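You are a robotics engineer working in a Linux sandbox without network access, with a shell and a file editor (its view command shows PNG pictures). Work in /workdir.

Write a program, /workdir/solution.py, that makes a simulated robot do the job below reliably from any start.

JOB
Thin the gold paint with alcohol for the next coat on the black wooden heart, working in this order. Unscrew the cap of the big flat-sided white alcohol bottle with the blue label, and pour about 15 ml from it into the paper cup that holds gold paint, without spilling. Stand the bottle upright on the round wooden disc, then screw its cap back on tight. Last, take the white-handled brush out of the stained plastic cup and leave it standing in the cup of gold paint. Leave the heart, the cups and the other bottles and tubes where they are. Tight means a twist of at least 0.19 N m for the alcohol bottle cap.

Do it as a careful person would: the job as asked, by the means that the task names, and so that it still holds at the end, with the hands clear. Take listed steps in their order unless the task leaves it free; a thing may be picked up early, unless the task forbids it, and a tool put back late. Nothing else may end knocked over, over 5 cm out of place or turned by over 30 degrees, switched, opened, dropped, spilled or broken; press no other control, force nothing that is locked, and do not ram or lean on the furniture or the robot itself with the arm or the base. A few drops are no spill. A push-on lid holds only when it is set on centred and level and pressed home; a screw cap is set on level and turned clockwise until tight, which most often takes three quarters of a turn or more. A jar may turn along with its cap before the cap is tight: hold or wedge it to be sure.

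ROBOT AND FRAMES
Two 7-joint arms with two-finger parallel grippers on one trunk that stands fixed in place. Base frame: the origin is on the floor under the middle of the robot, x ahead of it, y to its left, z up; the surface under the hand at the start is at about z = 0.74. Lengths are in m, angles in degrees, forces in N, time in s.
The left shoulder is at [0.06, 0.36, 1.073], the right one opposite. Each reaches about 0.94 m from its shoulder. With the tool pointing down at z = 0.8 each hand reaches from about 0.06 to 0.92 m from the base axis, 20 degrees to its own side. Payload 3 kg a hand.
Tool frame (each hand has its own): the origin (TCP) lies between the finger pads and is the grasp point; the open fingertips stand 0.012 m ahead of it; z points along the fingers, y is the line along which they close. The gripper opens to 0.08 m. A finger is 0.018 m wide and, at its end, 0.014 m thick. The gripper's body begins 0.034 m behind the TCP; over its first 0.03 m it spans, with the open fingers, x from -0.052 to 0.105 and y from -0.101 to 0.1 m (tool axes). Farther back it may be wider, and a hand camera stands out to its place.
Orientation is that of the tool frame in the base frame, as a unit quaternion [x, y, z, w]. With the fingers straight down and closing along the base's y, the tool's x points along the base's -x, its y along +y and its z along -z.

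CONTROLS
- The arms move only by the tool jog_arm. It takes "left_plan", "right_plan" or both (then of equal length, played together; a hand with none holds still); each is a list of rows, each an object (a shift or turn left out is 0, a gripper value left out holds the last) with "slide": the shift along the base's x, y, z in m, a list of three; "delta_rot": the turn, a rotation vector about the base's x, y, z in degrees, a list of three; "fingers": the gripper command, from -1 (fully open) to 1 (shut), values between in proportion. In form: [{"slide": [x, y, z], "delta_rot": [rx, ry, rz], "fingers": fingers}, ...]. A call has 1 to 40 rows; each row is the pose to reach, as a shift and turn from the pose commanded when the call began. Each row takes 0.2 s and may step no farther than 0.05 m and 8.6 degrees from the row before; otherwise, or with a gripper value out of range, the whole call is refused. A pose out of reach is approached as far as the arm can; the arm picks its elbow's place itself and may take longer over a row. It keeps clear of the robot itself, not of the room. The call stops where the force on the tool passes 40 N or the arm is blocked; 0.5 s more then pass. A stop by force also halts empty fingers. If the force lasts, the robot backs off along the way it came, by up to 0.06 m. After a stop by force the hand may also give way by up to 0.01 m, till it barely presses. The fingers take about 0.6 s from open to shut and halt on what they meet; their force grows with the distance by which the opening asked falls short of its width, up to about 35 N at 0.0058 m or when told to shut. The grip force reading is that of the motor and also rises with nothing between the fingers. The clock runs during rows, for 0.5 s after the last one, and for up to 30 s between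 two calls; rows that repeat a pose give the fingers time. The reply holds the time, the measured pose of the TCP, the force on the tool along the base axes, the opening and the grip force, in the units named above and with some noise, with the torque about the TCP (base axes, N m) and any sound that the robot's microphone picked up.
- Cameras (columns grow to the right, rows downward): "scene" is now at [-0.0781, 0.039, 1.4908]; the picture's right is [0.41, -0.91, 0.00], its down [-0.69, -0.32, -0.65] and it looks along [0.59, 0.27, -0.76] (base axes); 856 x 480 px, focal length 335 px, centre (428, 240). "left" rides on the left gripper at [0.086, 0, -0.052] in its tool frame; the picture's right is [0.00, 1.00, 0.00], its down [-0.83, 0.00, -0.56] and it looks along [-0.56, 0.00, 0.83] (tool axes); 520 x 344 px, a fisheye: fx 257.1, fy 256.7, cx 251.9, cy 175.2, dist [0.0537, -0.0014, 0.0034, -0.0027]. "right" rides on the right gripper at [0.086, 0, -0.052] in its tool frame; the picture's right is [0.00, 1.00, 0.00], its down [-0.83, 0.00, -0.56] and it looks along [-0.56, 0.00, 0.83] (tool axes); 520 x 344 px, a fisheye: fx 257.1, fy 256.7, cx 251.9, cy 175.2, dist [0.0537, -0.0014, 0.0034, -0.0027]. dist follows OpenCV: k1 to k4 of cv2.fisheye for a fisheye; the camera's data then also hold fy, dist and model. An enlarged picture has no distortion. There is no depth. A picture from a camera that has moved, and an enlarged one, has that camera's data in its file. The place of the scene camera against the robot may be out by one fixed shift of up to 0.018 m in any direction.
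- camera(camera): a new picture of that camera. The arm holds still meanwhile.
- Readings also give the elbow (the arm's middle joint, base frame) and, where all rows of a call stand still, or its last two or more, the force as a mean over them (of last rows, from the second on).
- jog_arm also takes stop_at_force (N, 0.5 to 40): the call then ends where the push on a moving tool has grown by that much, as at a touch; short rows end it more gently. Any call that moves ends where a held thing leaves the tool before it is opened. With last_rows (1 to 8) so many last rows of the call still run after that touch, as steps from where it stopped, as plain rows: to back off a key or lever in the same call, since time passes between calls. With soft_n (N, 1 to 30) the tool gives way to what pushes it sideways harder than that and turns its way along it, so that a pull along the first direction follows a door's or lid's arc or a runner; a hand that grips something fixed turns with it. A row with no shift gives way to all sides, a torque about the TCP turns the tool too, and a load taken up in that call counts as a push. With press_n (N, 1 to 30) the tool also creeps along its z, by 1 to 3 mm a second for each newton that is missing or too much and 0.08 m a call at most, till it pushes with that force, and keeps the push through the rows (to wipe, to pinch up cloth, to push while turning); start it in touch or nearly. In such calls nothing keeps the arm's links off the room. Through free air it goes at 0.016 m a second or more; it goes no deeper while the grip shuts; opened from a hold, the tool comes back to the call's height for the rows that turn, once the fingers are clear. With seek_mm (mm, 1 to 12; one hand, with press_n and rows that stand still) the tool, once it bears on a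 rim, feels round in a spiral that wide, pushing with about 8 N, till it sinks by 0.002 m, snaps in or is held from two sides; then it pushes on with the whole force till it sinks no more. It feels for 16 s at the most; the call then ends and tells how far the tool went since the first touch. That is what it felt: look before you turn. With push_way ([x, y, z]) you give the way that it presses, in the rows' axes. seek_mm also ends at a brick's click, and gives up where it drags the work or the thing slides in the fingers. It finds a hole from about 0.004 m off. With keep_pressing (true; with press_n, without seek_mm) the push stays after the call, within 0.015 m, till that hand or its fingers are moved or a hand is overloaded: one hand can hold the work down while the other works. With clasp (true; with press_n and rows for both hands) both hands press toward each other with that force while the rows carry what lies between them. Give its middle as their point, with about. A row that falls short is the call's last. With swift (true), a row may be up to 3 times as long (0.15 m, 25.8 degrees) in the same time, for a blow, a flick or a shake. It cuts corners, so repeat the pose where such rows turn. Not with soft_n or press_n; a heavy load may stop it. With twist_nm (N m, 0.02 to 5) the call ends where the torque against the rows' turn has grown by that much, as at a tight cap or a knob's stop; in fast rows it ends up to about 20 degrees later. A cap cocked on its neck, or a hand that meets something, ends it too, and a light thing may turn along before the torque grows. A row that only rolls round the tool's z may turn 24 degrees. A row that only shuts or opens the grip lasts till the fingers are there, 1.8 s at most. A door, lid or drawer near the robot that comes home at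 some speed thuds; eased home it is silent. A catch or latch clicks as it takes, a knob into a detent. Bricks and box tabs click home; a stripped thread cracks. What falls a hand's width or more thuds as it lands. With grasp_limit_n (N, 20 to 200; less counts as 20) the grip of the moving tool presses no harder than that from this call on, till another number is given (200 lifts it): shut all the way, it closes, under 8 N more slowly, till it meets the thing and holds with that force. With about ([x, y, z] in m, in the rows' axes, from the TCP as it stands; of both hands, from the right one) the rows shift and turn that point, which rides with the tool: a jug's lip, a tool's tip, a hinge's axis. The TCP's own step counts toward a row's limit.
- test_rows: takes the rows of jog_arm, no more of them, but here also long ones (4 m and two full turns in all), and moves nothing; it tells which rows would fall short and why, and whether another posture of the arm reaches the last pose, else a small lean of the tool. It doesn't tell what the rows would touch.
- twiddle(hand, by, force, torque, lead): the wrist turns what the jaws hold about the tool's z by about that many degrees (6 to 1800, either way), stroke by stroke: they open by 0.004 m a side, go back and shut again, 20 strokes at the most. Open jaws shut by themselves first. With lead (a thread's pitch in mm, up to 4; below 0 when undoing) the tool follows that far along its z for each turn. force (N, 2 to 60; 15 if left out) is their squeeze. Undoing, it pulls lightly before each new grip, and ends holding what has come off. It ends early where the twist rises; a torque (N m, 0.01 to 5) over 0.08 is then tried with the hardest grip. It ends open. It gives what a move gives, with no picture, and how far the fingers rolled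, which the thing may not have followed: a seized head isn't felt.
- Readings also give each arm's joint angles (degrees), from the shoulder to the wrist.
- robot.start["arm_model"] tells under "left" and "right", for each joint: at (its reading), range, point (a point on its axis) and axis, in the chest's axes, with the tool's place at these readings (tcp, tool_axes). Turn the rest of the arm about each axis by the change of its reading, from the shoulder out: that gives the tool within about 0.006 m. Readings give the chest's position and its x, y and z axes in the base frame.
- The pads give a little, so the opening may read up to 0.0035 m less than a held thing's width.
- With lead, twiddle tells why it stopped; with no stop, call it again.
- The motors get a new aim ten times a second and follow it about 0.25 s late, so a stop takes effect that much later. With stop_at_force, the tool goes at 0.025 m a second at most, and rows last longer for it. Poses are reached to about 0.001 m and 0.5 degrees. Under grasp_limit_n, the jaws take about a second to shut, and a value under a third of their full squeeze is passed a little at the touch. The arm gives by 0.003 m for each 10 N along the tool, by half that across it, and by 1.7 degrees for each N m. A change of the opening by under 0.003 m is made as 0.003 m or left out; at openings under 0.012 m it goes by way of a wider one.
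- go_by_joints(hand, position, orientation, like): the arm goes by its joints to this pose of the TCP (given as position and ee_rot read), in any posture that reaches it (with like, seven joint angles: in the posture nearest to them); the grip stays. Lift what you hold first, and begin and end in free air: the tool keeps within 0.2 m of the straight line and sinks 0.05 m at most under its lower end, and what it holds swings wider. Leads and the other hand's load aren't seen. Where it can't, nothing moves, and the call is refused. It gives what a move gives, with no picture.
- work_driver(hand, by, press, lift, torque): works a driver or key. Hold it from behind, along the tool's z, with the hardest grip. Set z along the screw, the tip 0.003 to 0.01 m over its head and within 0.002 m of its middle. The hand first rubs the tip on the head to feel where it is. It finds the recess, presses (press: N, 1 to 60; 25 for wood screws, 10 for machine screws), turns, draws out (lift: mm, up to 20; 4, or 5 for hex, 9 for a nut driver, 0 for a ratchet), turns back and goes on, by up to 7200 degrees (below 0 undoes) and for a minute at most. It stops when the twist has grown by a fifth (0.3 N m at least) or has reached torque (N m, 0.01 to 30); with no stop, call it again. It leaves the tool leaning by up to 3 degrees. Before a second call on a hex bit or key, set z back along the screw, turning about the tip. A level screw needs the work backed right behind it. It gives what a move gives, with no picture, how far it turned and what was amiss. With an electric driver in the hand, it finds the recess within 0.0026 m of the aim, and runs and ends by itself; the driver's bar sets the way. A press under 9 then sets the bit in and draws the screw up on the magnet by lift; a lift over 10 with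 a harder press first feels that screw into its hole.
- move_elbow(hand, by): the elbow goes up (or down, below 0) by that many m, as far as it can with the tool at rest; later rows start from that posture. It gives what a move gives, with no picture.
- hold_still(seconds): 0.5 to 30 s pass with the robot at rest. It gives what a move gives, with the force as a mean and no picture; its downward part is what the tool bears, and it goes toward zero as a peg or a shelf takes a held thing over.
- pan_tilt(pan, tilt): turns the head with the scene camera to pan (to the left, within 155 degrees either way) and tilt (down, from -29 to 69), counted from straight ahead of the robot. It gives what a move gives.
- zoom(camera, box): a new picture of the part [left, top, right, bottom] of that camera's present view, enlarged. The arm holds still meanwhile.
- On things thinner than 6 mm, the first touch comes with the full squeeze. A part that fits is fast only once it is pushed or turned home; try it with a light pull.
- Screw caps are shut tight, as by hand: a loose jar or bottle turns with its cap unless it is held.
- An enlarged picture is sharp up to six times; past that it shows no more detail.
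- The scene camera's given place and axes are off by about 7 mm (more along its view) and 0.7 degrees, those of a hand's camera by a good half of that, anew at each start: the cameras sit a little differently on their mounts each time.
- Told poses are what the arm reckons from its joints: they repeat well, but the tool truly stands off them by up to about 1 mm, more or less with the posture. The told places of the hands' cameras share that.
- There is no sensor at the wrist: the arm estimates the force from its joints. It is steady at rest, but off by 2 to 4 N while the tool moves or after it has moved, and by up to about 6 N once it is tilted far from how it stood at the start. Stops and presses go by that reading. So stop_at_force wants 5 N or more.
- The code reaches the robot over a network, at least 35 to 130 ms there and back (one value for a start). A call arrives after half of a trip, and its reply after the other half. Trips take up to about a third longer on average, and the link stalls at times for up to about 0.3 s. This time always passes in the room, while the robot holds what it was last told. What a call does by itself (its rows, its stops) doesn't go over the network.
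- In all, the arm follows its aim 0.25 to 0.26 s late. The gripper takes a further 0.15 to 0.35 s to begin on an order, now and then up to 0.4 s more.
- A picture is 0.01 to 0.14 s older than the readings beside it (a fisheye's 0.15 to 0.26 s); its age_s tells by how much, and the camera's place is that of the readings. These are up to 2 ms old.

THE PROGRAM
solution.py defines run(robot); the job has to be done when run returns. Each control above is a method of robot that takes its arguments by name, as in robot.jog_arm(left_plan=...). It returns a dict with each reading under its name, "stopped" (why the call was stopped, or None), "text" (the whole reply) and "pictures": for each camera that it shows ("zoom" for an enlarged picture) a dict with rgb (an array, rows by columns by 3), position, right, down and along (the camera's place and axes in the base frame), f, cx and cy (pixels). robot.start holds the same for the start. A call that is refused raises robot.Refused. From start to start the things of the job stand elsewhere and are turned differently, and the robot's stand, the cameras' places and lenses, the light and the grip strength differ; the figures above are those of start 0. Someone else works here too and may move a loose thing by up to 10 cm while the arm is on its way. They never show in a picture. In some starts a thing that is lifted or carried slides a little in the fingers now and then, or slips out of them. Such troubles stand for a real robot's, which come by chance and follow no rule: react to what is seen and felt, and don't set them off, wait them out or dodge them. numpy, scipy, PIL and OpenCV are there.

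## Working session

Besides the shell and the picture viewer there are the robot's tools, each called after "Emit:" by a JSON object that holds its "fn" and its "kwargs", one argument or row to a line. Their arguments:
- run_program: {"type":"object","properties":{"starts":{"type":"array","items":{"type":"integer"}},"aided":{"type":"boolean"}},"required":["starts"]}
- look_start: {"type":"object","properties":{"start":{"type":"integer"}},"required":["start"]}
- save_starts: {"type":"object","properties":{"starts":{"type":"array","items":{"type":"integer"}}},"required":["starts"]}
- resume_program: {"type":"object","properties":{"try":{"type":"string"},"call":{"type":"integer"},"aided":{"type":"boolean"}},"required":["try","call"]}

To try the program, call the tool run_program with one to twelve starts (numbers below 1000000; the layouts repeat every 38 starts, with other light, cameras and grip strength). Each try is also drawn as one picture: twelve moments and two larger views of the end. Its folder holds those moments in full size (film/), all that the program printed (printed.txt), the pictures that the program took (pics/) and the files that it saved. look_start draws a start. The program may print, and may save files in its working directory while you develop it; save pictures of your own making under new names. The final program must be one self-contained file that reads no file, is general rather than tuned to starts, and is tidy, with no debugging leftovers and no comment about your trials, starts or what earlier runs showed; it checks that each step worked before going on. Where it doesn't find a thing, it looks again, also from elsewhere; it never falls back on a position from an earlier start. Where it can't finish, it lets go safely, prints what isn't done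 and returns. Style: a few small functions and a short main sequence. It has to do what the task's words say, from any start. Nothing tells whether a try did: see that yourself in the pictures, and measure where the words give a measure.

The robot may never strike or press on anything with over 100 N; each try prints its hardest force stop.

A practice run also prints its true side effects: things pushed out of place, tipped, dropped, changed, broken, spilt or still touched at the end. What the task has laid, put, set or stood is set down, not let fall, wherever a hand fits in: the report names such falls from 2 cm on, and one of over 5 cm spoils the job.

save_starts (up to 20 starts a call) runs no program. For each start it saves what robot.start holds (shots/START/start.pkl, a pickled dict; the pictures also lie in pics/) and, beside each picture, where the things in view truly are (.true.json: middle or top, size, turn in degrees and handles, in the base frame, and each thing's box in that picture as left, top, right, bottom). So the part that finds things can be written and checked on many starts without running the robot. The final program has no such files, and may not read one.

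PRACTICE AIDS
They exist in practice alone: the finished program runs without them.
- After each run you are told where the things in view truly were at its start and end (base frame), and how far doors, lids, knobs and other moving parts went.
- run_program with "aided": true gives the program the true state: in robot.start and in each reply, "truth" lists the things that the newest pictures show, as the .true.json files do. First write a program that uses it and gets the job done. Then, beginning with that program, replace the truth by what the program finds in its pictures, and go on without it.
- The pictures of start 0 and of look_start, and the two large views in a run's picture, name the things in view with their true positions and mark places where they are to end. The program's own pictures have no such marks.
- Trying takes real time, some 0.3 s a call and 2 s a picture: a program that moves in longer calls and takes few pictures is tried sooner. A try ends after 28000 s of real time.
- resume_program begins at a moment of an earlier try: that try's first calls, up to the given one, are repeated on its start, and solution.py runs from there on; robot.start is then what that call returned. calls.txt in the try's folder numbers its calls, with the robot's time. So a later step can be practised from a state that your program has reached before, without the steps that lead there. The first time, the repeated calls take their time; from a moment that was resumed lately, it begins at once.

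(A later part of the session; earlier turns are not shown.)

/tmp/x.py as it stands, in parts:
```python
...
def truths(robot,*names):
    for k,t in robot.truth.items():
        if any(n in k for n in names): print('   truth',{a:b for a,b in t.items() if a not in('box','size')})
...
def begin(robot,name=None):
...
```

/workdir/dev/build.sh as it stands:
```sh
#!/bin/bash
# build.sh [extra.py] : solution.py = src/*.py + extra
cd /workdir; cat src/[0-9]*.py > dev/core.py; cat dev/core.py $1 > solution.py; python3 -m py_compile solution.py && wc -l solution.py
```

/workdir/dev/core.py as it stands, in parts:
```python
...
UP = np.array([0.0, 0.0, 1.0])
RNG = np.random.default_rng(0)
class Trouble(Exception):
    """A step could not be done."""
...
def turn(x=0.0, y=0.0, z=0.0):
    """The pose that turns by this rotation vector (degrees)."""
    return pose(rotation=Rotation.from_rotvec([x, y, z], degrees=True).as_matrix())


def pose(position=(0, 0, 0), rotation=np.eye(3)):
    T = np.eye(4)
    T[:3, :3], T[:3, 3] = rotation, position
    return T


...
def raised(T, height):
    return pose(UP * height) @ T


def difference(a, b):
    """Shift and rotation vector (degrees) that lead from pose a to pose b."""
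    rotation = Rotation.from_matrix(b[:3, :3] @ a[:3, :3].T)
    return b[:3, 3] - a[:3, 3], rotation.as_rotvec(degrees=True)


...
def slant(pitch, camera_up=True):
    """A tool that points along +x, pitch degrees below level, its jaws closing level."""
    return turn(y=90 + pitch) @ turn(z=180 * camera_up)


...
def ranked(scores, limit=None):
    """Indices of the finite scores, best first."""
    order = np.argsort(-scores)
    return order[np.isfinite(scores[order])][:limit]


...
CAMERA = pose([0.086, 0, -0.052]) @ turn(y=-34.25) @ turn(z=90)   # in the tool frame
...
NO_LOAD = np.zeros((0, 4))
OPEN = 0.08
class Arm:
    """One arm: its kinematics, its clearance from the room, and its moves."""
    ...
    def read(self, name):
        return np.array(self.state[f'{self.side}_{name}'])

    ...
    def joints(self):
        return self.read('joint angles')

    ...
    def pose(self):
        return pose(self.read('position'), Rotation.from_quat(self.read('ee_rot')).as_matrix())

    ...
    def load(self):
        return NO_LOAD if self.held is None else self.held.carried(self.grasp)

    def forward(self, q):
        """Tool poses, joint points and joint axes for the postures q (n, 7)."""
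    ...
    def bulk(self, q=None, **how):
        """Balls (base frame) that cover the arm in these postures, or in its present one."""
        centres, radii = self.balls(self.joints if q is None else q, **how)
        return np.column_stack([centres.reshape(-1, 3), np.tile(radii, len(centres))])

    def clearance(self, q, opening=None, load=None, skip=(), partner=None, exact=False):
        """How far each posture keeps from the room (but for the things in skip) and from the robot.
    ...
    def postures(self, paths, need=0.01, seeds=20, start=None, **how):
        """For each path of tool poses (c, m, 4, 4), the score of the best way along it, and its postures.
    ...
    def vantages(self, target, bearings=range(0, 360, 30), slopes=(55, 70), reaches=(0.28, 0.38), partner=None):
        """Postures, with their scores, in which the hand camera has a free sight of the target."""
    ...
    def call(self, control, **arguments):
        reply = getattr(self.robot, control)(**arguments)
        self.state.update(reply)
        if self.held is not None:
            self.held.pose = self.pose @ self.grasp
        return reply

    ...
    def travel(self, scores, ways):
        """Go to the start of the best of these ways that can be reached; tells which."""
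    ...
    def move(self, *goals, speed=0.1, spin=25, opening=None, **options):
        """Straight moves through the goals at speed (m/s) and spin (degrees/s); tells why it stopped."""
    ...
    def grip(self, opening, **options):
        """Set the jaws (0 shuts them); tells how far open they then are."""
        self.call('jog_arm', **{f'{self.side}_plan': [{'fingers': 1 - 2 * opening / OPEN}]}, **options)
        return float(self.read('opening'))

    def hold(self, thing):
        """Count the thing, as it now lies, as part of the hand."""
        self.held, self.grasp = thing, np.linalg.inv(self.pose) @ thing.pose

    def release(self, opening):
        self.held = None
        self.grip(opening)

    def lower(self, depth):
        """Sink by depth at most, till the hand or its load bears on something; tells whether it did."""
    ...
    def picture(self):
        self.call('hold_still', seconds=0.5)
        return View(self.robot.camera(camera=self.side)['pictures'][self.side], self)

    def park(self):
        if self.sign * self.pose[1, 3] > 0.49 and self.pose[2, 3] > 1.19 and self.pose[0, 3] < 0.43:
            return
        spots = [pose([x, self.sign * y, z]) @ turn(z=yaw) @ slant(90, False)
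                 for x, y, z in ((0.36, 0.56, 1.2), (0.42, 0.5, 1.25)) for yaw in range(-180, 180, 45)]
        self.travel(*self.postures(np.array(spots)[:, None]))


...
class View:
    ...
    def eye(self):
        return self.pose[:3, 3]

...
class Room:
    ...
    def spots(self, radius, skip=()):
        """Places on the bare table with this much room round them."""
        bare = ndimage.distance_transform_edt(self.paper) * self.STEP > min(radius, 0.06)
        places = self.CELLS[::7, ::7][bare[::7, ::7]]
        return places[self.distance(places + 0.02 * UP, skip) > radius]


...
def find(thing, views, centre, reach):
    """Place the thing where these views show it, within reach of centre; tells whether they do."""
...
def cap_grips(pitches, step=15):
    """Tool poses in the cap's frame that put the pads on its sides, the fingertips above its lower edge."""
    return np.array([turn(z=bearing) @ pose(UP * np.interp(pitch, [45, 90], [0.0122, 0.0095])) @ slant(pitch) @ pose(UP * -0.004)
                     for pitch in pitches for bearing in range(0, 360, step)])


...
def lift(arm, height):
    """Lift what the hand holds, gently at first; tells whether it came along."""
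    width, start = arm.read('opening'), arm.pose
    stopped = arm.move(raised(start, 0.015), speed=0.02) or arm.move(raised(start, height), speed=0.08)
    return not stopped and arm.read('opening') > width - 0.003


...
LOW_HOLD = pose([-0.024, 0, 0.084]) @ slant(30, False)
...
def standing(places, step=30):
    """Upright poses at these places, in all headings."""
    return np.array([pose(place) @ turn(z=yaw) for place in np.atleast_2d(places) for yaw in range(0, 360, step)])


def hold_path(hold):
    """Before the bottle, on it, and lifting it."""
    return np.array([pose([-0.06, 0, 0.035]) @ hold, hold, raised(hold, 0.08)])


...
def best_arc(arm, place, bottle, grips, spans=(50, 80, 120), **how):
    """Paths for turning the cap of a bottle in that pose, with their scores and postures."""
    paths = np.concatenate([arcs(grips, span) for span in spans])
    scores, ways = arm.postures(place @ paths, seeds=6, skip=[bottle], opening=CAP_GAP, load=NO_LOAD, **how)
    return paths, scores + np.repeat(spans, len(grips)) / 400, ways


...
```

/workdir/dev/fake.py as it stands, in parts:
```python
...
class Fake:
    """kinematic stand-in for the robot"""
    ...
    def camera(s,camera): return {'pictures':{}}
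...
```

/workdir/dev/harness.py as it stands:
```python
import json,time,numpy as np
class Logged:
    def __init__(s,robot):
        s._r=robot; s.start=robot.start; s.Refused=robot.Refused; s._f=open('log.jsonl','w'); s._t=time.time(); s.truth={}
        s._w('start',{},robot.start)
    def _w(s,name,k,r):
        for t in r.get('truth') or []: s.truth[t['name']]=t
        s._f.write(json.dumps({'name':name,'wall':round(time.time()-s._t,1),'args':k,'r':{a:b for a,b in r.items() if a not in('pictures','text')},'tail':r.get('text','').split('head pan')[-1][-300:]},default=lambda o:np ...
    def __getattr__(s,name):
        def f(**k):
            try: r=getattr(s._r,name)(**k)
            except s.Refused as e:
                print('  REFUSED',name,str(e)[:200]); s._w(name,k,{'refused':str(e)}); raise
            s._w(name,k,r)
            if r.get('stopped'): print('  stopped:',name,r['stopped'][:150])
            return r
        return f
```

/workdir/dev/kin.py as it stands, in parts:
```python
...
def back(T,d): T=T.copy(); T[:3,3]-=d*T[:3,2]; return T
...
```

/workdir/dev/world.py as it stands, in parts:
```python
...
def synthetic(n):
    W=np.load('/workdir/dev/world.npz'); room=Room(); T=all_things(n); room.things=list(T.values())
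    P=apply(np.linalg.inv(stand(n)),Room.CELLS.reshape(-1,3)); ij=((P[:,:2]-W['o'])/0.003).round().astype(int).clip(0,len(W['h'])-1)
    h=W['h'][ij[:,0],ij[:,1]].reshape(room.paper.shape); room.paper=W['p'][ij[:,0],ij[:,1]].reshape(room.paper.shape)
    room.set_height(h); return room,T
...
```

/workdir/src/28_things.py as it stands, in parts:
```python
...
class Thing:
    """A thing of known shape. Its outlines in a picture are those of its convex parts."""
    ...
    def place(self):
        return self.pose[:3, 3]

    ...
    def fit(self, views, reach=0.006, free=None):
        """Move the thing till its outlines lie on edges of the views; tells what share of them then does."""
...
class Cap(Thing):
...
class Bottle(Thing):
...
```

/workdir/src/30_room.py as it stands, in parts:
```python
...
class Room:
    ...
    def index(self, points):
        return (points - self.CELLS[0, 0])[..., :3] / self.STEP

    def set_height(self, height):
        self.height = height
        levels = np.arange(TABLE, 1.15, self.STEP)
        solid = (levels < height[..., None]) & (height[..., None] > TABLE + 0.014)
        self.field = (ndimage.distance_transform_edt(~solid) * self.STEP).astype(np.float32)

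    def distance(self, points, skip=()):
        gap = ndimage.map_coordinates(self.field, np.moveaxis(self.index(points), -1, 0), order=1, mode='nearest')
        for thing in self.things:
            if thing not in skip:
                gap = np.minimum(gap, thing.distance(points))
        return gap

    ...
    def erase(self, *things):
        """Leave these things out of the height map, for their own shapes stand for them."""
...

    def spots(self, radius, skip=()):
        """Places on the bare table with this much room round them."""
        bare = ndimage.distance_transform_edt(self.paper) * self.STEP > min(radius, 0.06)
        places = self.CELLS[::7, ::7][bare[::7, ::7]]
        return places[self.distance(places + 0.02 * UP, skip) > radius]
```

```bash
cd /workdir; cat runs/015_start51/calls.txt | tail -15; cat > dev/x_3.py <<'EOF'
def run(robot):
    robot,arms,things=begin(robot,'b51'); R,L=arms; bottle,cup,disc,tumbler,brush,cap=things
    def mean(n=6):
        T=[];F=[]
        for _ in range(n):
            L.call('hold_still',seconds=0.5); T.append(L.read('ft_torque')); F.append(L.read('wrist_force'))
        return f'F {np.mean(F,0).round(1)} T {np.mean(T,0).round(3)} sd {np.std(T,0).round(3)}'
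    def yaw(): return np.degrees(np.arctan2(L.pose[1,0],L.pose[0,0]))
    def turns(tag,**k):
        for s in (1,1,-1,-1):
            y=yaw(); r=L.call('jog_arm',left_plan=[{'delta_rot':[0,0,s*a]} for a in np.linspace(2,16,8)],**k); print(tag,s,round(yaw()-y,2),L.read('ft_torque'),mean())
    L.hold(bottle); lift(L,0.02); turns('air')
    L.lower(0.03)
    L.call('jog_arm',left_plan=[{}]*15,press_n=29,keep_pressing=True); print(mean())
    turns('table',press_n=29,keep_pressing=True)
    for tw in (0.05,0.1,0.15,0.2,0.25,0.3,0.4):
        for s in (-1,1):
            y=yaw(); r=L.call('jog_arm',left_plan=[{'delta_rot':[0,0,s*a]} for a in np.linspace(2,20,10)],press_n=29,keep_pressing=True,twist_nm=tw); print(tw,s,round(yaw()-y,2),L.read('ft_torque'))
    robot.camera(camera='left'); truths(robot,'alcohol')
EOF
cat dev/x_common.py dev/x_3.py > /tmp/x.py; dev/build.sh /tmp/x.py
```

```text
26 46.1 s go_by_joints
27 47.2 s hold_still
28 47.3 s camera
29 49.7 s jog_arm
30 51.4 s jog_arm
31 51.5 s camera
32 54.1 s jog_arm
33 57.6 s jog_arm
34 57.7 s camera
35 60.3 s jog_arm
36 64.0 s jog_arm
37 64.0 s camera
38 66.6 s jog_arm
39 70.2 s jog_arm
40 70.3 s camera
1094 solution.py
```

Emit:
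{"fn": "resume_program", "kwargs": {
  "try": "015_start51",
  "call": 30,
  "aided": true
}}

```text
start 51: the program ran to its end; ended at 163 s after 82 calls; force stops 0; side effects: alcohol bottle/cap is still touched; picture: runs/016_start51/film.png
truly, at the start (base frame, m): alcohol bottle middle [0.93, 0.114, 0.823], turned 92.0 degrees; gold paint cup middle [0.499, 0.133, 0.768], turned 99.0 degrees; round blank middle [0.35, -0.15, 0.743], turned -14.0 degrees; art brush middle [0.822, 0.133, 0.814], turned 179.0 degrees; gold paint flip lid middle [0.532, -0.154, 0.836], turned to -0.0 degrees (shut 0.0, open 150.0); pearl paint flip lid middle [0.557, -0.098, 0.836], turned to -0.0 degrees (shut 0.0, open 150.0); gold paint cap middle [0.532, -0.154, 0.824], turned -1.0 degrees; pearl paint cap middle [0.557, -0.098, 0.824], turned -5.0 degrees; gold paint bottle middle [0.532, -0.154, 0.784], turned -1.0 degrees; pearl paint bottle middle [0.557, -0.098, 0.784], turned -5.0 degrees; red paint tube middle [0.623, 0.16, 0.83], turned 173.0 degrees; texture paste tube middle [0.68, 0.189, 0.837], turned 169.0 degrees; red stir stick middle [0.577, 0.046, 0.791], turned -20.0 degrees; portion cup middle [0.694, -0.17, 0.766], turned 161.0 degrees; tube cap middle [0.623, 0.16, 0.751], turned 173.0 degrees; red paint cup middle [0.585, 0.061, 0.768], turned -6.0 degrees
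truly, at the end (base frame, m): alcohol bottle middle [0.415, -0.019, 0.823], turned 117.0 degrees; gold paint cup middle [0.499, 0.133, 0.768], turned 99.0 degrees; round blank middle [0.35, -0.15, 0.743], turned -14.0 degrees; art brush middle [0.822, 0.133, 0.814], turned 179.0 degrees; alcohol bottle cap middle [0.415, -0.019, 0.902], turned 117.0 degrees; pearl paint flip lid middle [0.557, -0.098, 0.836], turned to -0.0 degrees (shut 0.0, open 150.0); pearl paint cap middle [0.557, -0.098, 0.824], turned -5.0 degrees; gold paint flip lid middle [0.532, -0.154, 0.836], turned to -0.0 degrees (shut 0.0, open 150.0); gold paint cap middle [0.532, -0.154, 0.824], turned -1.0 degrees; pearl paint bottle middle [0.557, -0.098, 0.784], turned -5.0 degrees; red stir stick middle [0.577, 0.046, 0.791], turned -20.0 degrees; gold paint bottle middle [0.532, -0.154, 0.784], turned -1.0 degrees; red paint cup middle [0.585, 0.061, 0.768], turned -6.0 degrees; red paint tube middle [0.623, 0.16, 0.83], turned 173.0 degrees; tube cap middle [0.623, 0.16, 0.751], turned 173.0 degrees; texture paste tube middle [0.68, 0.189, 0.837], turned 169.0 degrees
truly, parts that move: gold paint flip lid turns from 0 (shut) to 150 (open) degrees: -0 at the start, -0 to -0 on the way, -0 at the end; pearl paint flip lid turns from 0 (shut) to 150 (open) degrees: -0 at the start, -0 to -0 on the way, -0 at the end; box lid turns from 0 (shut) to 170 (open) degrees: -0 at the start, -0 to -0 on the way, -0 at the end
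 25.5] T [ 0.25   0.203 -0.095] sd [0.013 0.007 0.05 ]
table -1 -15.6 [0.08 0.16 0.45] F [-1.8  0.8 27.7] T [0.052 0.137 0.292] sd [0.009 0.015 0.055]
table -1 -15.43 [-0.18  0.25  0.18] F [ 1.7  0.7 27.3] T [-0.193  0.215  0.033] sd [0.009 0.01  0.041]
  stopped: jog_arm stopped in row 2 (left hand): the torque grew by the amount asked; the commanded pose is now the measured one
0.05 -1 -0.22 [0.01 0.14 0.06]
  stopped: jog_arm stopped in row 2 (left hand): the torque grew by the amount asked; the commanded pose is now the measured one
0.05 1 0.11 [-0.09  0.23  0.09]
  stopped: jog_arm stopped in row 4 (left hand): the torque grew by the amount asked; the commanded pose is now the measured one
0.1 -1 -5.31 [-0.02  0.39  0.13]
  stopped: jog_arm stopped in row 3 (left hand): the torque grew by the amount asked; the commanded pose is now the measured one
0.1 1 2.0 [-0.04  0.08  0.03]
  stopped: jog_arm stopped in row 3 (left hand): the torque grew by the amount asked; the commanded pose is now the measured one
0.15 -1 -1.53 [0.01 0.08 0.09]
  stopped: jog_arm stopped in row 3 (left hand): the torque grew by the amount asked; the commanded pose is now the measured one
0.15 1 1.64 [-0.06  0.22  0.03]
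  stopped: jog_arm stopped in row 6 (left hand): the torque grew by the amount asked; the commanded pose is now the measured one
0.2 -1 -7.26 [-0.1   0.44 -0.02]
  stopped: jog_arm stopped in row 3 (left hand): the torque grew by the amount asked; the commanded pose is now the measured one
0.2 1 3.59 [ 0.13  0.11 -0.08]
  stopped: jog_arm stopped in row 4 (left hand): the torque grew by the amount asked; the commanded pose is now the measured one
0.25 -1 -3.95 [ 0.01  0.24 -0.06]
  stopped: jog_arm stopped in row 3 (left hand): the torque grew by the amount asked; the commanded pose is now the measured one
0.25 1 4.67 [ 0.05  0.15 -0.13]
  stopped: jog_arm stopped in row 3 (left hand): the torque grew by the amount asked; the commanded pose is now the measured one
0.3 -1 -3.23 [-0.15  0.26  0.01]
  stopped: jog_arm stopped in row 4 (left hand): the torque grew by the amount asked; the commanded pose is now the measured one
0.3 1 6.17 [-0.04  0.16  0.03]
0.4 -1 -19.2 [0.06 0.37 0.18]
0.4 1 18.98 [-0.13  0.32 -0.03]
   truth {'name': 'alcohol bottle', 'centre': [0.415, -0.019, 0.823], 'yaw': 117.0, 'tilt': 0, 'foot_top_z': [0.74, 0.906]}
   truth {'name': 'alcohol bottle cap', 'centre': [0.415, -0.019, 0.902], 'yaw': 117.0, 'tilt': 0, 'foot_top_z': [0.894, 0.909]}
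```

```bash
cd /workdir; head -12 runs/016_start51/printed.txt
```

```text
air 1 15.9 [-0.05  0.24 -0.06] F [-1.5  0.7 -2.3] T [-0.067  0.227 -0.008] sd [0.009 0.012 0.004]
air 1 16.07 [-0.08  0.04  0.04] F [-0.3 -0.5 -1.8] T [-0.082  0.03   0.042] sd [0.004 0.012 0.009]
air -1 -15.95 [-0.04  0.41  0.15] F [-0.5 -0.4 -0.7] T [-0.027  0.42   0.147] sd [0.007 0.01  0.007]
air -1 -15.65 [-0.01  0.24  0.02] F [ 1.5  0.1 -0.6] T [-0.032  0.247  0.015] sd [0.007 0.009 0.005]
  stopped: jog_arm stopped in row 13 (left hand): the force on the tool changed by as much as was asked; the commanded pose now lies on the row's line, as far along as t
  stopped: jog_arm stopped in row 3 (left hand): the force on the tool changed by as much as was asked; the commanded pose now lies on the row's line, as far along as th
F [-4.6  4.9 28.6] T [0.14  0.268 0.075] sd [0.012 0.013 0.008]
table 1 14.97 [-0.13  0.18 -0.24] F [-1.   1.4 26.3] T [-0.128  0.157 -0.113] sd [0.011 0.007 0.044]
table 1 15.94 [ 0.25  0.18 -0.24] F [ 0.3 -0.3 25.5] T [ 0.25   0.203 -0.095] sd [0.013 0.007 0.05 ]
table -1 -15.6 [0.08 0.16 0.45] F [-1.8  0.8 27.7] T [0.052 0.137 0.292] sd [0.009 0.015 0.055]
table -1 -15.43 [-0.18  0.25  0.18] F [ 1.7  0.7 27.3] T [-0.193  0.215  0.033] sd [0.009 0.01  0.041]
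  stopped: jog_arm stopped in row 2 (left hand): the torque grew by the amount asked; the commanded pose is now the measured one
```

```bash
cd /workdir/dev; ./build.sh >/dev/null; cat > t_p6.py <<'EOF'
from t_plan import *
HOLDS={'low':LOW_HOLD,'up15':pose([-0.024,0,0.075])@slant(15,True),'up0':pose([-0.024,0,0.085])@slant(3,True),'dn15':pose([-0.024,0,0.108])@slant(15,False),'up30':pose([-0.024,0,0.06])@slant(30,True)}
for n in map(int,sys.argv[1:]):
    robot,room,T,arms=(setup2 if n>37 else setup)(n); b=T['bottle']; R,L=arms
    for a in arms: a.park()
    sp=room.spots(0.06,[b]); sp=sp[np.max([np.linalg.norm(sp-a.points[0],axis=1) for a in arms],0)<0.98]
    places=standing(sp,20)
    for H in arms:
      for name,hold in HOLDS.items():
        t=time.time()
        s,w=H.postures(places[:,None]@hold_path(hold)[:2],skip=[b],opening=OPEN,seeds=10)
        best=[]
        for i in ranked(s,150):
            P,o,_=best_arc(H.other,places[i],b,cap_grips((90,65,45,30),30),[40],partner=H.bulk(w[i,:2]))
            if o.max()>0: best.append((round(min(o.max(),s[i]),2),places[i][:2,3].round(2).tolist(),round(np.degrees(np.arctan2(places[i][1,0],places[i][0,0]))),o.argmax()//12))
        print(n,len(sp),H.side,name,np.isfinite(s).sum(),len(best),sorted(best)[::-1][:3],f'{time.time()-t:.0f}s',flush=True)
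EOF
(OMP_NUM_THREADS=1 timeout 560 python3 t_p6.py 75 41 55 > /tmp/a.txt &  OMP_NUM_THREADS=1 timeout 560 python3 t_p6.py 74 64 > /tmp/b.txt; wait); cat /tmp/a.txt /tmp/b.txt | sed 's/np.float64//g;s/np.int64//g'
```

```text
75 11 right low 0 0 [] 0s
75 11 right up15 0 0 [] 0s
75 11 right up0 0 0 [] 0s
75 11 right dn15 0 0 [] 0s
75 11 right up30 0 0 [] 0s
75 11 left low 26 3 [((0.66), [0.82, 0.05], -60, (2)), ((0.44), [0.77, 0.13], -60, (3)), ((0.42), [0.82, 0.01], -60, (3))] 2s
75 11 left up15 21 1 [((0.81), [0.82, 0.05], -60, (3))] 2s
75 11 left up0 13 1 [((0.77), [0.77, 0.13], -60, (3))] 1s
75 11 left dn15 24 3 [((1.17), [0.82, 0.05], -60, (3)), ((1.17), [0.82, 0.01], -60, (3)), ((0.95), [0.77, 0.13], -60, (3))] 2s
75 11 left up30 29 0 [] 2s
41 21 right low 1 0 [] 1s
41 21 right up15 0 0 [] 1s
41 21 right up0 0 0 [] 0s
41 21 right dn15 1 0 [] 1s
41 21 right up30 0 0 [] 0s
41 21 left low 64 31 [((1.35), [0.69, 0.09], -100, (2)), ((1.34), [0.73, 0.05], -100, (0)), ((1.34), [0.69, 0.09], -120, (0))] 7s
41 21 left up15 52 23 [((1.38), [0.69, 0.09], -80, (3)), ((1.34), [0.73, 0.09], -80, (2)), ((1.31), [0.73, 0.13], -60, (3))] 6s
41 21 left up0 35 15 [((1.39), [0.73, 0.05], -80, (0)), ((1.38), [0.73, 0.05], -100, (0)), ((1.38), [0.69, 0.09], -80, (0))] 5s
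41 21 left dn15 55 27 [((1.34), [0.69, 0.09], -80, (0)), ((1.32), [0.73, 0.05], -80, (0)), ((1.3), [0.77, -0.04], -80, (0))] 7s
41 21 left up30 63 0 [] 6s
55 26 right low 3 2 [((0.66), [0.69, 0.01], 80, (2)), ((0.36), [0.77, 0.01], 60, (0))] 1s
55 26 right up15 0 0 [] 1s
55 26 right up0 0 0 [] 1s
55 26 right dn15 5 0 [] 1s
55 26 right up30 4 0 [] 1s
55 26 left low 91 49 [((1.35), [0.69, 0.05], -80, (0)), ((1.35), [0.65, 0.05], -80, (0)), ((1.34), [0.69, 0.01], -100, (0))] 9s
55 26 left up15 99 47 [((1.46), [0.65, 0.05], -80, (1)), ((1.46), [0.65, 0.05], -100, (1)), ((1.45), [0.69, 0.01], -80, (1))] 7s
55 26 left up0 56 29 [((1.45), [0.69, 0.01], -80, (1)), ((1.43), [0.73, -0.04], -80, (1)), ((1.42), [0.73, -0.04], -100, (1))] 5s
55 26 left dn15 63 35 [((1.35), [0.69, 0.05], -80, (0)), ((1.35), [0.69, 0.05], -100, (1)), ((1.35), [0.69, 0.01], -100, (0))] 6s
55 26 left up30 109 0 [] 7s
74 16 right low 1 1 [((0.48), [0.52, -0.25], -160, (0))] 1s
74 16 right up15 0 0 [] 1s
74 16 right up0 0 0 [] 1s
74 16 right dn15 0 0 [] 0s
74 16 right up30 0 0 [] 0s
74 16 left low 37 7 [((1.23), [0.61, -0.25], -20, (1)), ((0.97), [0.65, -0.25], -20, (1)), ((0.88), [0.69, -0.2], 0, (0))] 3s
74 16 left up15 25 3 [((1.38), [0.52, -0.25], 0, (1)), ((1.04), [0.52, -0.25], -20, (3)), ((1.04), [0.48, -0.25], -20, (1))] 2s
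74 16 left up0 13 3 [((1.01), [0.52, -0.25], -20, (3)), ((0.98), [0.77, 0.13], -60, (3)), ((0.89), [0.48, -0.25], -20, (1))] 1s
74 16 left dn15 30 5 [((1.07), [0.61, -0.25], -20, (1)), ((0.82), [0.77, 0.13], -100, (1)), ((0.79), [0.77, 0.13], -60, (3))] 3s
74 16 left up30 33 0 [] 2s
64 15 right low 4 4 [((1.02), [0.69, 0.09], 120, (0)), ((0.84), [0.73, 0.17], 100, (3)), ((0.32), [0.86, 0.01], 80, (3))] 1s
64 15 right up15 0 0 [] 0s
64 15 right up0 0 0 [] 0s
64 15 right dn15 1 0 [] 1s
64 15 right up30 1 0 [] 1s
64 15 left low 50 21 [((1.37), [0.69, 0.09], -100, (0)), ((1.36), [0.69, 0.09], -80, (0)), ((1.35), [0.73, 0.05], -80, (0))] 6s
64 15 left up15 61 25 [((1.46), [0.69, 0.09], -80, (1)), ((1.45), [0.73, 0.05], -80, (2)), ((1.44), [0.73, 0.09], -100, (3))] 7s
64 15 left up0 35 20 [((1.44), [0.69, 0.09], -80, (1)), ((1.39), [0.73, 0.05], -100, (0)), ((1.39), [0.69, 0.09], -100, (0))] 5s
64 15 left dn15 43 25 [((1.36), [0.69, 0.09], -80, (0)), ((1.35), [0.69, 0.09], -100, (0)), ((1.34), [0.69, 0.09], -60, (0))] 6s
64 15 left up30 69 0 [] 7s
```

```bash
cd /workdir; python3 - <<'EOF'
import re
p='src/30_room.py'; s=open(p).read()
s=s[:s.index('    def spots(')]+'''    def spots(self, radius, arms, skip=(), count=90):
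        """Some places on the bare table, near enough to these arms, with this much room round them."""
        places = self.CELLS[ndimage.distance_transform_edt(self.paper) * self.STEP > min(radius, 0.05)]
        for arm in arms:
            places = places[np.linalg.norm(places - arm.points[0], axis=1) < 0.94]
        return RNG.permutation(places[self.distance(places + 0.02 * UP, skip) > radius])[:count]
'''
open(p,'w').write(s)
EOF
cat > src/40_handling.py <<'EOF'


# ---------------------------------------------------------------- looking, picking up and putting down

def search(thing, arm, view):
    """Find a thing that is not where it was: in the view at hand, else from above and ever farther round."""
    centre, views = thing.place + UP * thing.circle[1], [view]
    arms = [each for each in (arm, arm.other) if each.held is None] or [view.arm]
    for reach, slopes, reaches in ((0.13, (65, 85), (0.3, 0.4)), (0.2, (50, 65, 80), (0.36, 0.46)), (0.45, (55, 75), (0.5,))):
        find(thing, views, centre, reach)
        arm, (scores, ways) = max(((arm, arm.vantages(centre, slopes=slopes, reaches=reaches)) for arm in arms),
                                  key=lambda choice: choice[1][0].max())
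        views = []
        for _ in range(3):
            if np.isfinite(scores).any():
                arm.travel(scores, ways)
                views.append(arm.picture())
                eyes = (arm.forward(ways[:, 0])[0] @ CAMERA)[:, :3, 3]
                scores[np.linalg.norm(eyes - views[-1].eye, axis=1) < 0.12] = -np.inf
        if views and find(thing, views, centre, reach):
            arm.room.erase(thing)
            return arm.park()
    raise Trouble(f'the {thing.name} is nowhere to be seen')


def unmoved(thing, arm):
    """Look whether the thing is still about where it was; either way, its pose is brought up to date."""
    before, view = thing.pose, arm.picture()
    if find(thing, [view], thing.place, 0.012) and np.linalg.norm(difference(before, thing.pose)[1]) < 12:
        return True
    search(thing, arm, view)
    return False


def approach(arm, thing, paths, watched=False, merits=0, **how):
    """Go to the start of the best of these tool paths (in the thing's frame); tells which.

    From there the thing is seen to be in place, by this hand or, if watched, by the other one."""
    for _ in range(4):
        arm.other.park()
        scores, ways = arm.postures(thing.pose @ paths, skip=[thing], **how)
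        i = arm.travel(scores + merits, ways)
        if watched:
            arm.other.travel(*arm.other.vantages(thing.place + UP * thing.circle[1], partner=arm.bulk(ways[i])))
        if unmoved(thing, arm.other if watched else arm):
            return i
    raise Trouble(f'the {thing.name} does not stay in its place')


def from_above(tools, heights=(0.06, 0)):
    """Paths that pass straight over each of these tool poses at these heights."""
    return np.stack([raised(tools, height) for height in heights], 1)


def standing(places, step=20):
    """Upright poses at these places, in all headings."""
    return np.array([pose(place) @ turn(z=yaw) for place in np.atleast_2d(places) for yaw in range(0, 360, step)])


def grasp(arm, thing, width):
    """Shut the jaws on the thing; tells whether they met it."""
    if abs(arm.grip(0) - width + 0.0008) < 0.003:
        arm.hold(thing)
    return arm.held is thing


def lift(arm, height):
    """Lift what the hand holds, gently at first; tells whether it came along."""
    width, start = arm.read('opening'), arm.pose
    stopped = arm.move(raised(start, 0.015), speed=0.02) or arm.move(raised(start, height), speed=0.08)
    return not stopped and arm.read('opening') > width - 0.003


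def set_down(arm, place, opening):
    """From above, lower what the hand holds to this pose, and let go once it bears on something."""
    thing, tool = arm.held, place @ np.linalg.inv(arm.grasp)
    arm.move(raised(tool, 0.06), raised(tool, 0.03), speed=0.06)
    if not arm.lower(0.04):
        raise Trouble(f'the {thing.name} finds nothing to stand on')
    arm.release(opening)
    thing.pose, thing.floor = place, place[2, 3]


def put_away(arm, places, opening, merits=0):
    """Carry what the hand holds to the best of these poses, set it down and draw back."""
    scores, ways = arm.postures(from_above(places @ np.linalg.inv(arm.grasp)), seeds=8, opening=opening)
    set_down(arm, places[arm.travel(scores + merits, ways)], opening)
    withdraw(arm)


def withdraw(arm):
    """Draw the open hand back and up from what it held, and park it."""
    arm.move(raised(arm.pose @ pose(UP * -0.04), 0.03), speed=0.06)
    arm.park()
EOF
cat > src/50_open.py <<'EOF'


# ---------------------------------------------------------------- the bottle and its cap

CAP_SEAT = pose(UP * 0.154)       # the tight cap, in the bottle's frame
# The tool that holds the bottle by its flat sides, likewise: below the cap, or steeper for a long reach.
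LOW_HOLD = pose([-0.024, 0, 0.084]) @ slant(30, False)
STEEP_HOLD = pose([-0.024, 0, 0.103]) @ slant(45, False)
FLIPS = np.array([np.eye(4), turn(z=180)])
PITCHES = (90, 65, 45, 32)        # how steeply a hand may come at the cap
CAP_WIDTH, CAP_GAP, BODY_WIDTH = 0.029, 0.042, 0.051
LEAD, THREAD = 0.003 / 360, 520   # the cap's rise for a degree, and the degrees that take it off


def cap_grips(pitches=PITCHES, step=15):
    """Tool poses in the cap's frame that put the pads on its sides, the fingertips above its lower edge."""
    return np.array([turn(z=bearing) @ pose(UP * np.interp(pitch, [45, 90], [0.0122, 0.0095])) @ slant(pitch) @ pose(UP * -0.004)
                     for pitch in pitches for bearing in range(0, 360, step)])


def hold_path(hold):
    """Before the bottle, on it, and lifting it."""
    return np.array([pose([-0.06, 0, 0.035]) @ hold, hold, raised(hold, 0.08)])


def arcs(arm, bottle, place, grips, spans=(40, 80, 120), **how):
    """Paths that come to the cap and turn clockwise with it (bottle's frame), their scores and their postures."""
    turns = np.array([[CAP_SEAT @ turn(z=-angle) @ grip for angle in np.linspace(0, span, 5)] for span in spans for grip in grips])
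    paths = np.concatenate([turns[:, :1] @ pose(UP * -0.07), raised(turns[:, :1], 0.03), turns, raised(turns[:, -1:], 0.04)], 1)
    scores, ways = arm.postures(place @ paths, seeds=6, skip=[bottle], opening=CAP_GAP, load=NO_LOAD, **how)
    return paths, scores + np.repeat(spans, len(grips)) / 400 + 0.2 * (-paths[:, 0, 2, 2]), ways


def teamwork(holder, bottle, places, pitches=PITCHES, need=0.012, count=60):
    """For the bottle in each pose, how well this arm steadies it while the other turns its cap, and in what postures."""
    bare = {'opening': OPEN, 'load': NO_LOAD}
    scores, ways = holder.postures(places[:, None] @ hold_path(LOW_HOLD), need, seeds=10, skip=[bottle], **bare)
    merits = np.full(len(places), -np.inf)
    for i in ranked(scores + RNG.uniform(0, 1, len(scores)), count):
        turning = arcs(holder.other, bottle, places[i], cap_grips(pitches, 30), [40], need=need, partner=holder.bulk(ways[i, :2], **bare))
        merits[i] = min(scores[i], turning[1].max())
    return merits, ways


def fetch(arms, bottle, places, merits):
    """Carry the bottle by its cap to the best of these poses that a hand can give it."""
    grips = CAP_SEAT @ cap_grips()
    paths = from_above(grips, (0.06, 0, 0.06, 0.13, 0.2))
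    places, merits = (places[:, None] @ FLIPS).reshape(-1, 4, 4), np.repeat(merits, 2)
    choices = []
    for arm in arms:
        scores = arm.postures(bottle.pose @ paths, skip=[bottle], opening=0.05)[0]
        onward = np.full(len(grips), -np.inf)
        for i in ranked(scores, 40):
            ends = arm.postures(from_above(places @ grips[i]), need=0.012, seeds=6, skip=[bottle], opening=0.05)[0]
            onward[i] = np.minimum(ends, merits).max()
        choices.append(((scores + onward).max(), arm, onward))
    _, arm, onward = max(choices, key=lambda choice: choice[0])
    arm.grip(0.05)
    i = approach(arm, bottle, paths, merits=onward)
    arm.move(*bottle.pose @ paths[i, :2], speed=0.06)
    if grasp(arm, bottle, CAP_WIDTH) and lift(arm, 0.2):
        return put_away(arm, places, 0.05, merits)
    arm.release(0.05)
    withdraw(arm)


def steady(holder, bottle, pitches=PITCHES):
    """Grip the standing bottle's body, with the other hand ready over its top; tells that hand's arc, or None."""
    helper, places = holder.other, np.tile(bottle.pose @ FLIPS, (4, 1, 1))
    holder.grip(OPEN)
    merits, ways = teamwork(holder, bottle, places, pitches, need=0.006)
    i = holder.travel(merits, ways)
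    bottle.pose = places[i]
    paths, *choices = arcs(helper, bottle, bottle.pose, cap_grips(pitches), need=0.005, partner=holder.bulk(ways[i, :2]))
    arc = paths[helper.travel(*choices)]
    if unmoved(bottle, helper):
        holder.move(*bottle.pose @ hold_path(LOW_HOLD)[:2], speed=0.06)
        if grasp(holder, bottle, BODY_WIDTH):
            bottle.fit([helper.picture()], 0.004)
            holder.hold(bottle)
            return arc
        holder.grip(OPEN)
        withdraw(holder)
    helper.park()
    return None


def twist(arm, bottle, angle, **options):
    """Turn the hand about the bottle's axis, along its thread; tells why it stopped."""
    turns = [pose(bottle.place + UP * LEAD * a) @ turn(z=a) @ pose(-bottle.place) for a in np.linspace(0, angle, 5)[1:]]
    return arm.move(*turns @ arm.pose, **options)


def unscrew(opener, bottle, cap, arc):
    """Turn the cap stroke by stroke, till a light pull lifts it off."""
    span = -difference(arc[2], arc[-2])[1][2]
    opener.grip(CAP_GAP)
    opener.move(*bottle.pose @ arc[:2], speed=0.06)
    for turned in np.arange(0, 2 * THREAD, span):
        opener.move(*raised(bottle.pose, LEAD * min(turned, THREAD)) @ arc[2:-1], speed=0.05, spin=40)
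        if abs(opener.grip(0) - CAP_WIDTH) > 0.004:
            raise Trouble('the fingers miss the cap')
        twist(opener, bottle, span, spin=30)
        if turned + span > THREAD + 30:
            seat = opener.pose
            cap.pose = raised(bottle.pose @ CAP_SEAT, LEAD * THREAD)
            opener.hold(cap)
            if not opener.move(raised(seat, 0.02), speed=0.01, stop_at_force=9) and lift(opener, 0.03):
                return bottle.set_open(True)
            opener.move(seat, speed=0.02)
        opener.release(CAP_GAP)
    raise Trouble('the cap does not come off')


def lay_down(arm, cap):
    """Put the cap on the table, clear of other things and if possible where both hands reach it."""
    room = arm.room
    spots = np.vstack([room.spots(0.05, [arm], count=40), room.spots(0.05, [arm, arm.other], count=20)])
    paths = from_above((standing(spots, 360)[:, None] @ cap_grips([65], 60)).reshape(-1, 4, 4))
    shared = np.isfinite(arm.other.postures(paths, seeds=6, opening=0.05, load=NO_LOAD)[0].reshape(len(spots), -1).max(1))
    merits = 0.5 * shared + np.minimum(room.distance(spots + 0.003 * UP), 0.15) / 0.15
    scores, ways = arm.postures(from_above(standing(spots, 30) @ np.linalg.inv(arm.grasp)), seeds=8, opening=0.05)
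    put_away(arm, standing(spots, 30), 0.05, np.repeat(merits, 12))
    room.things.append(cap)


def open_bottle(arms, bottle, cap, pourer):
    """Bring the bottle to where both hands can work on it and take its cap off; tells which hand then holds it."""
    def merits(places, **how):
        return np.array([teamwork(arm, bottle, places, **how)[0] + 0.4 * (arm is pourer) for arm in arms])
    for attempt in range(6):
        here = merits(np.tile(bottle.pose @ FLIPS, (4, 1, 1)), need=0.008 if attempt else 0.02).max(1)
        if np.isfinite(here).any():
            holder = arms[here.argmax()]
            arc = steady(holder, bottle)
            if arc is not None:
                unscrew(holder.other, bottle, cap, arc)
                lay_down(holder.other, cap)
                return holder
        else:
            places = standing(pourer.room.spots(0.06, arms, [bottle]))
            there = merits(places).max(0)
            fetch(arms, bottle, places[ranked(there, 16)], there[ranked(there, 16)])
    raise Trouble('the bottle does not get to a place where it can be opened')
EOF
python3 - <<'EOF'
p='/workdir/src/50_open.py'; s=open(p).read()
s=s.replace("    scores, ways = arm.postures(from_above(standing(spots, 30) @ np.linalg.inv(arm.grasp)), seeds=8, opening=0.05)\n","")
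open(p,'w').write(s)
p='/workdir/src/28_things.py'; s=open(p).read()
s+='''
    def set_open(self, is_open):
        self.parts, self.circle = (self.OPEN, (0.0115, 0.166)) if is_open else (self.CAPPED, Bottle.circle)
'''
open(p,'w').write(s)
p='/workdir/dev/harness.py'; s=open(p).read()
s=s.replace("if r.get('stopped'): print('  stopped:',name,r['stopped'][:150])","if r.get('stopped') and 'as much as was asked' not in r['stopped'] and 'amount asked' not in r['stopped']: print('  stopped:',name,r['stopped'][:150])")
open(p,'w').write(s)
EOF
cat > dev/t_plan.py <<'EOF'
from world import *
import fake,core,time
def setup(n):
    room,T=synthetic(n); T['tumbler'].brush=T['brush']; T['cap']=Cap()
    robot=fake.Fake(n%38); state=dict(robot.start)
    R,L=arms=[Arm(robot,state,s,room) for s in('right','left')]; L.other,R.other=R,L
    if n>37:
        c=pickle.load(open(f'/workdir/dev/cache/{n}.pkl','rb'))
        room.points,room.white,room.paper,room.known=c['points'].astype(float),c['white'],c['paper'],c['known']; room.set_height(c['height'])
    return robot,room,T,arms
core.unmoved=lambda t,a:True
core.grasp=lambda arm,t,w:(arm.grip(w),arm.hold(t),True)[2]
core.Arm.lower=lambda s,d:(s.move(raised(s.pose,-(d-0.01))),True)[1]
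core.Arm.picture=lambda s:None
core.Thing.fit=lambda s,*a,**k:1
_grip=core.Arm.grip
core.Arm.grip=lambda s,o,**k:_grip(s,o or 0.029)
EOF
cat > dev/t_o.py <<'EOF'
from t_plan import *
for n in map(int,sys.argv[1:]):
    t=time.time(); robot,room,T,arms=setup(n); b=T['bottle']; R,L=arms
    for a in arms: a.park()
    try:
        h=open_bottle(arms,b,T['cap'],L if T['disc'].place[0]<0.7 and n!=22 else R)
        print(n,'holder',h.side,b.place.round(2),'cap',T['cap'].place.round(2),robot.n,'calls',round(robot.st['clock']),f'{time.time()-t:.0f}s',flush=True)
    except Trouble as e:
        import traceback; print(n,'TROUBLE',e,[f.name for f in traceback.extract_tb(e.__traceback__)][1:],flush=True)
EOF
dev/build.sh; cd dev; (OMP_NUM_THREADS=1 timeout 560 python3 t_o.py 75 41 55 51 22 > /tmp/a.txt 2>&1 &  OMP_NUM_THREADS=1 timeout 560 python3 t_o.py 74 64 38 61 46 > /tmp/b.txt 2>&1; wait); cat /tmp/a.txt /tmp/b.txt
```

```text
1155 solution.py
75 TROUBLE the right arm finds no clear way ['open_bottle', 'steady', 'travel']
41 holder right [ 0.49 -0.3   0.74] cap [0.73 0.14 0.74] 108 calls 156 19s
55 TROUBLE the right arm finds no clear way ['open_bottle', 'steady', 'travel']
51 holder left [ 0.41 -0.3   0.74] cap [ 0.27 -0.59  0.74] 107 calls 154 19s
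22 holder right [ 0.47 -0.25  0.74] cap [ 0.29 -0.23  0.74] 120 calls 174 21s
74 TROUBLE the right arm finds no clear way ['open_bottle', 'lay_down', 'put_away', 'travel']
64 holder right [0.69 0.08 0.74] cap [0.76 0.19 0.74] 103 calls 148 22s
38 holder left [ 0.42 -0.01  0.74] cap [ 0.76 -0.25  0.74] 103 calls 148 22s
61 holder left [ 0.44 -0.35  0.74] cap [ 0.25 -0.64  0.74] 105 calls 152 26s
46 TROUBLE the right arm finds no clear way ['open_bottle', 'fetch', 'approach', 'travel']
```

```bash
cd /workdir/dev; cat >> t_plan.py <<'EOF'
_travel=core.Arm.travel
def travel(s,scores,ways):
    try: return _travel(s,scores,ways)
    except Trouble:
        print('   travel failed',s.side,'finite',np.isfinite(scores).sum(),'of',len(scores),'best',scores.max(),'own gap',s.clearance(s.joints).round(3),'goal gap',s.clearance(ways[ranked(scores,3),0]).round(3) if np.isfinite(scores).any() else '',s.joints.round(),ways[scores.argmax(),0].round(),s.pose[:3,3].round(2)); raise
core.Arm.travel=travel
EOF
(OMP_NUM_THREADS=1 timeout 560 python3 t_o.py 75 41 55 51 22 > /tmp/a.txt 2>&1 &  OMP_NUM_THREADS=1 timeout 560 python3 t_o.py 74 64 38 61 46 > /tmp/b.txt 2>&1; wait); cat /tmp/a.txt /tmp/b.txt
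```

```text
   travel failed right finite 0 of 288 best -inf own gap [0.064] goal gap  [-15. -30.  -5. 122.  -2.  88. -19.] [ 34.  65.   8.  31.  -8.  84. -62.] [ 0.42 -0.5   1.25]
75 TROUBLE the right arm finds no clear way ['open_bottle', 'steady', 'travel', 'travel']
41 holder right [ 0.49 -0.3   0.74] cap [0.73 0.14 0.74] 108 calls 156 28s
   travel failed right finite 0 of 8 best -inf own gap [0.059] goal gap  [-12. -38. -16. 134. -10.  83. -24.] [  46.   55.  -26.   81.   95.   69. -125.] [ 0.36 -0.56  1.2 ]
55 TROUBLE the right arm finds no clear way ['open_bottle', 'steady', 'travel', 'travel']
51 holder left [ 0.41 -0.3   0.74] cap [ 0.27 -0.59  0.74] 107 calls 154 32s
22 holder right [ 0.47 -0.25  0.74] cap [ 0.29 -0.23  0.74] 120 calls 174 28s
   travel failed right finite 0 of 720 best -inf own gap [0.03] goal gap  [ 48.  86. -86.  37. 129.  90.  91.] [ 76.  96. -91.  53. 116. 128.  30.] [0.76 0.13 0.96]
74 TROUBLE the right arm finds no clear way ['open_bottle', 'lay_down', 'put_away', 'travel', 'travel']
64 holder right [0.69 0.08 0.74] cap [0.76 0.19 0.74] 103 calls 148 33s
38 holder left [ 0.42 -0.01  0.74] cap [ 0.76 -0.25  0.74] 103 calls 148 32s
61 holder left [ 0.44 -0.35  0.74] cap [ 0.25 -0.64  0.74] 105 calls 152 28s
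   travel failed right finite 0 of 96 best -inf own gap [0.078] goal gap  [  4. -32. -18. 122. -10.  89.  34.] [ 41.  79.   0.   7.  -2.  93. 119.] [ 0.42 -0.5   1.25]
46 TROUBLE the right arm finds no clear way ['open_bottle', 'fetch', 'approach', 'travel', 'travel']
```

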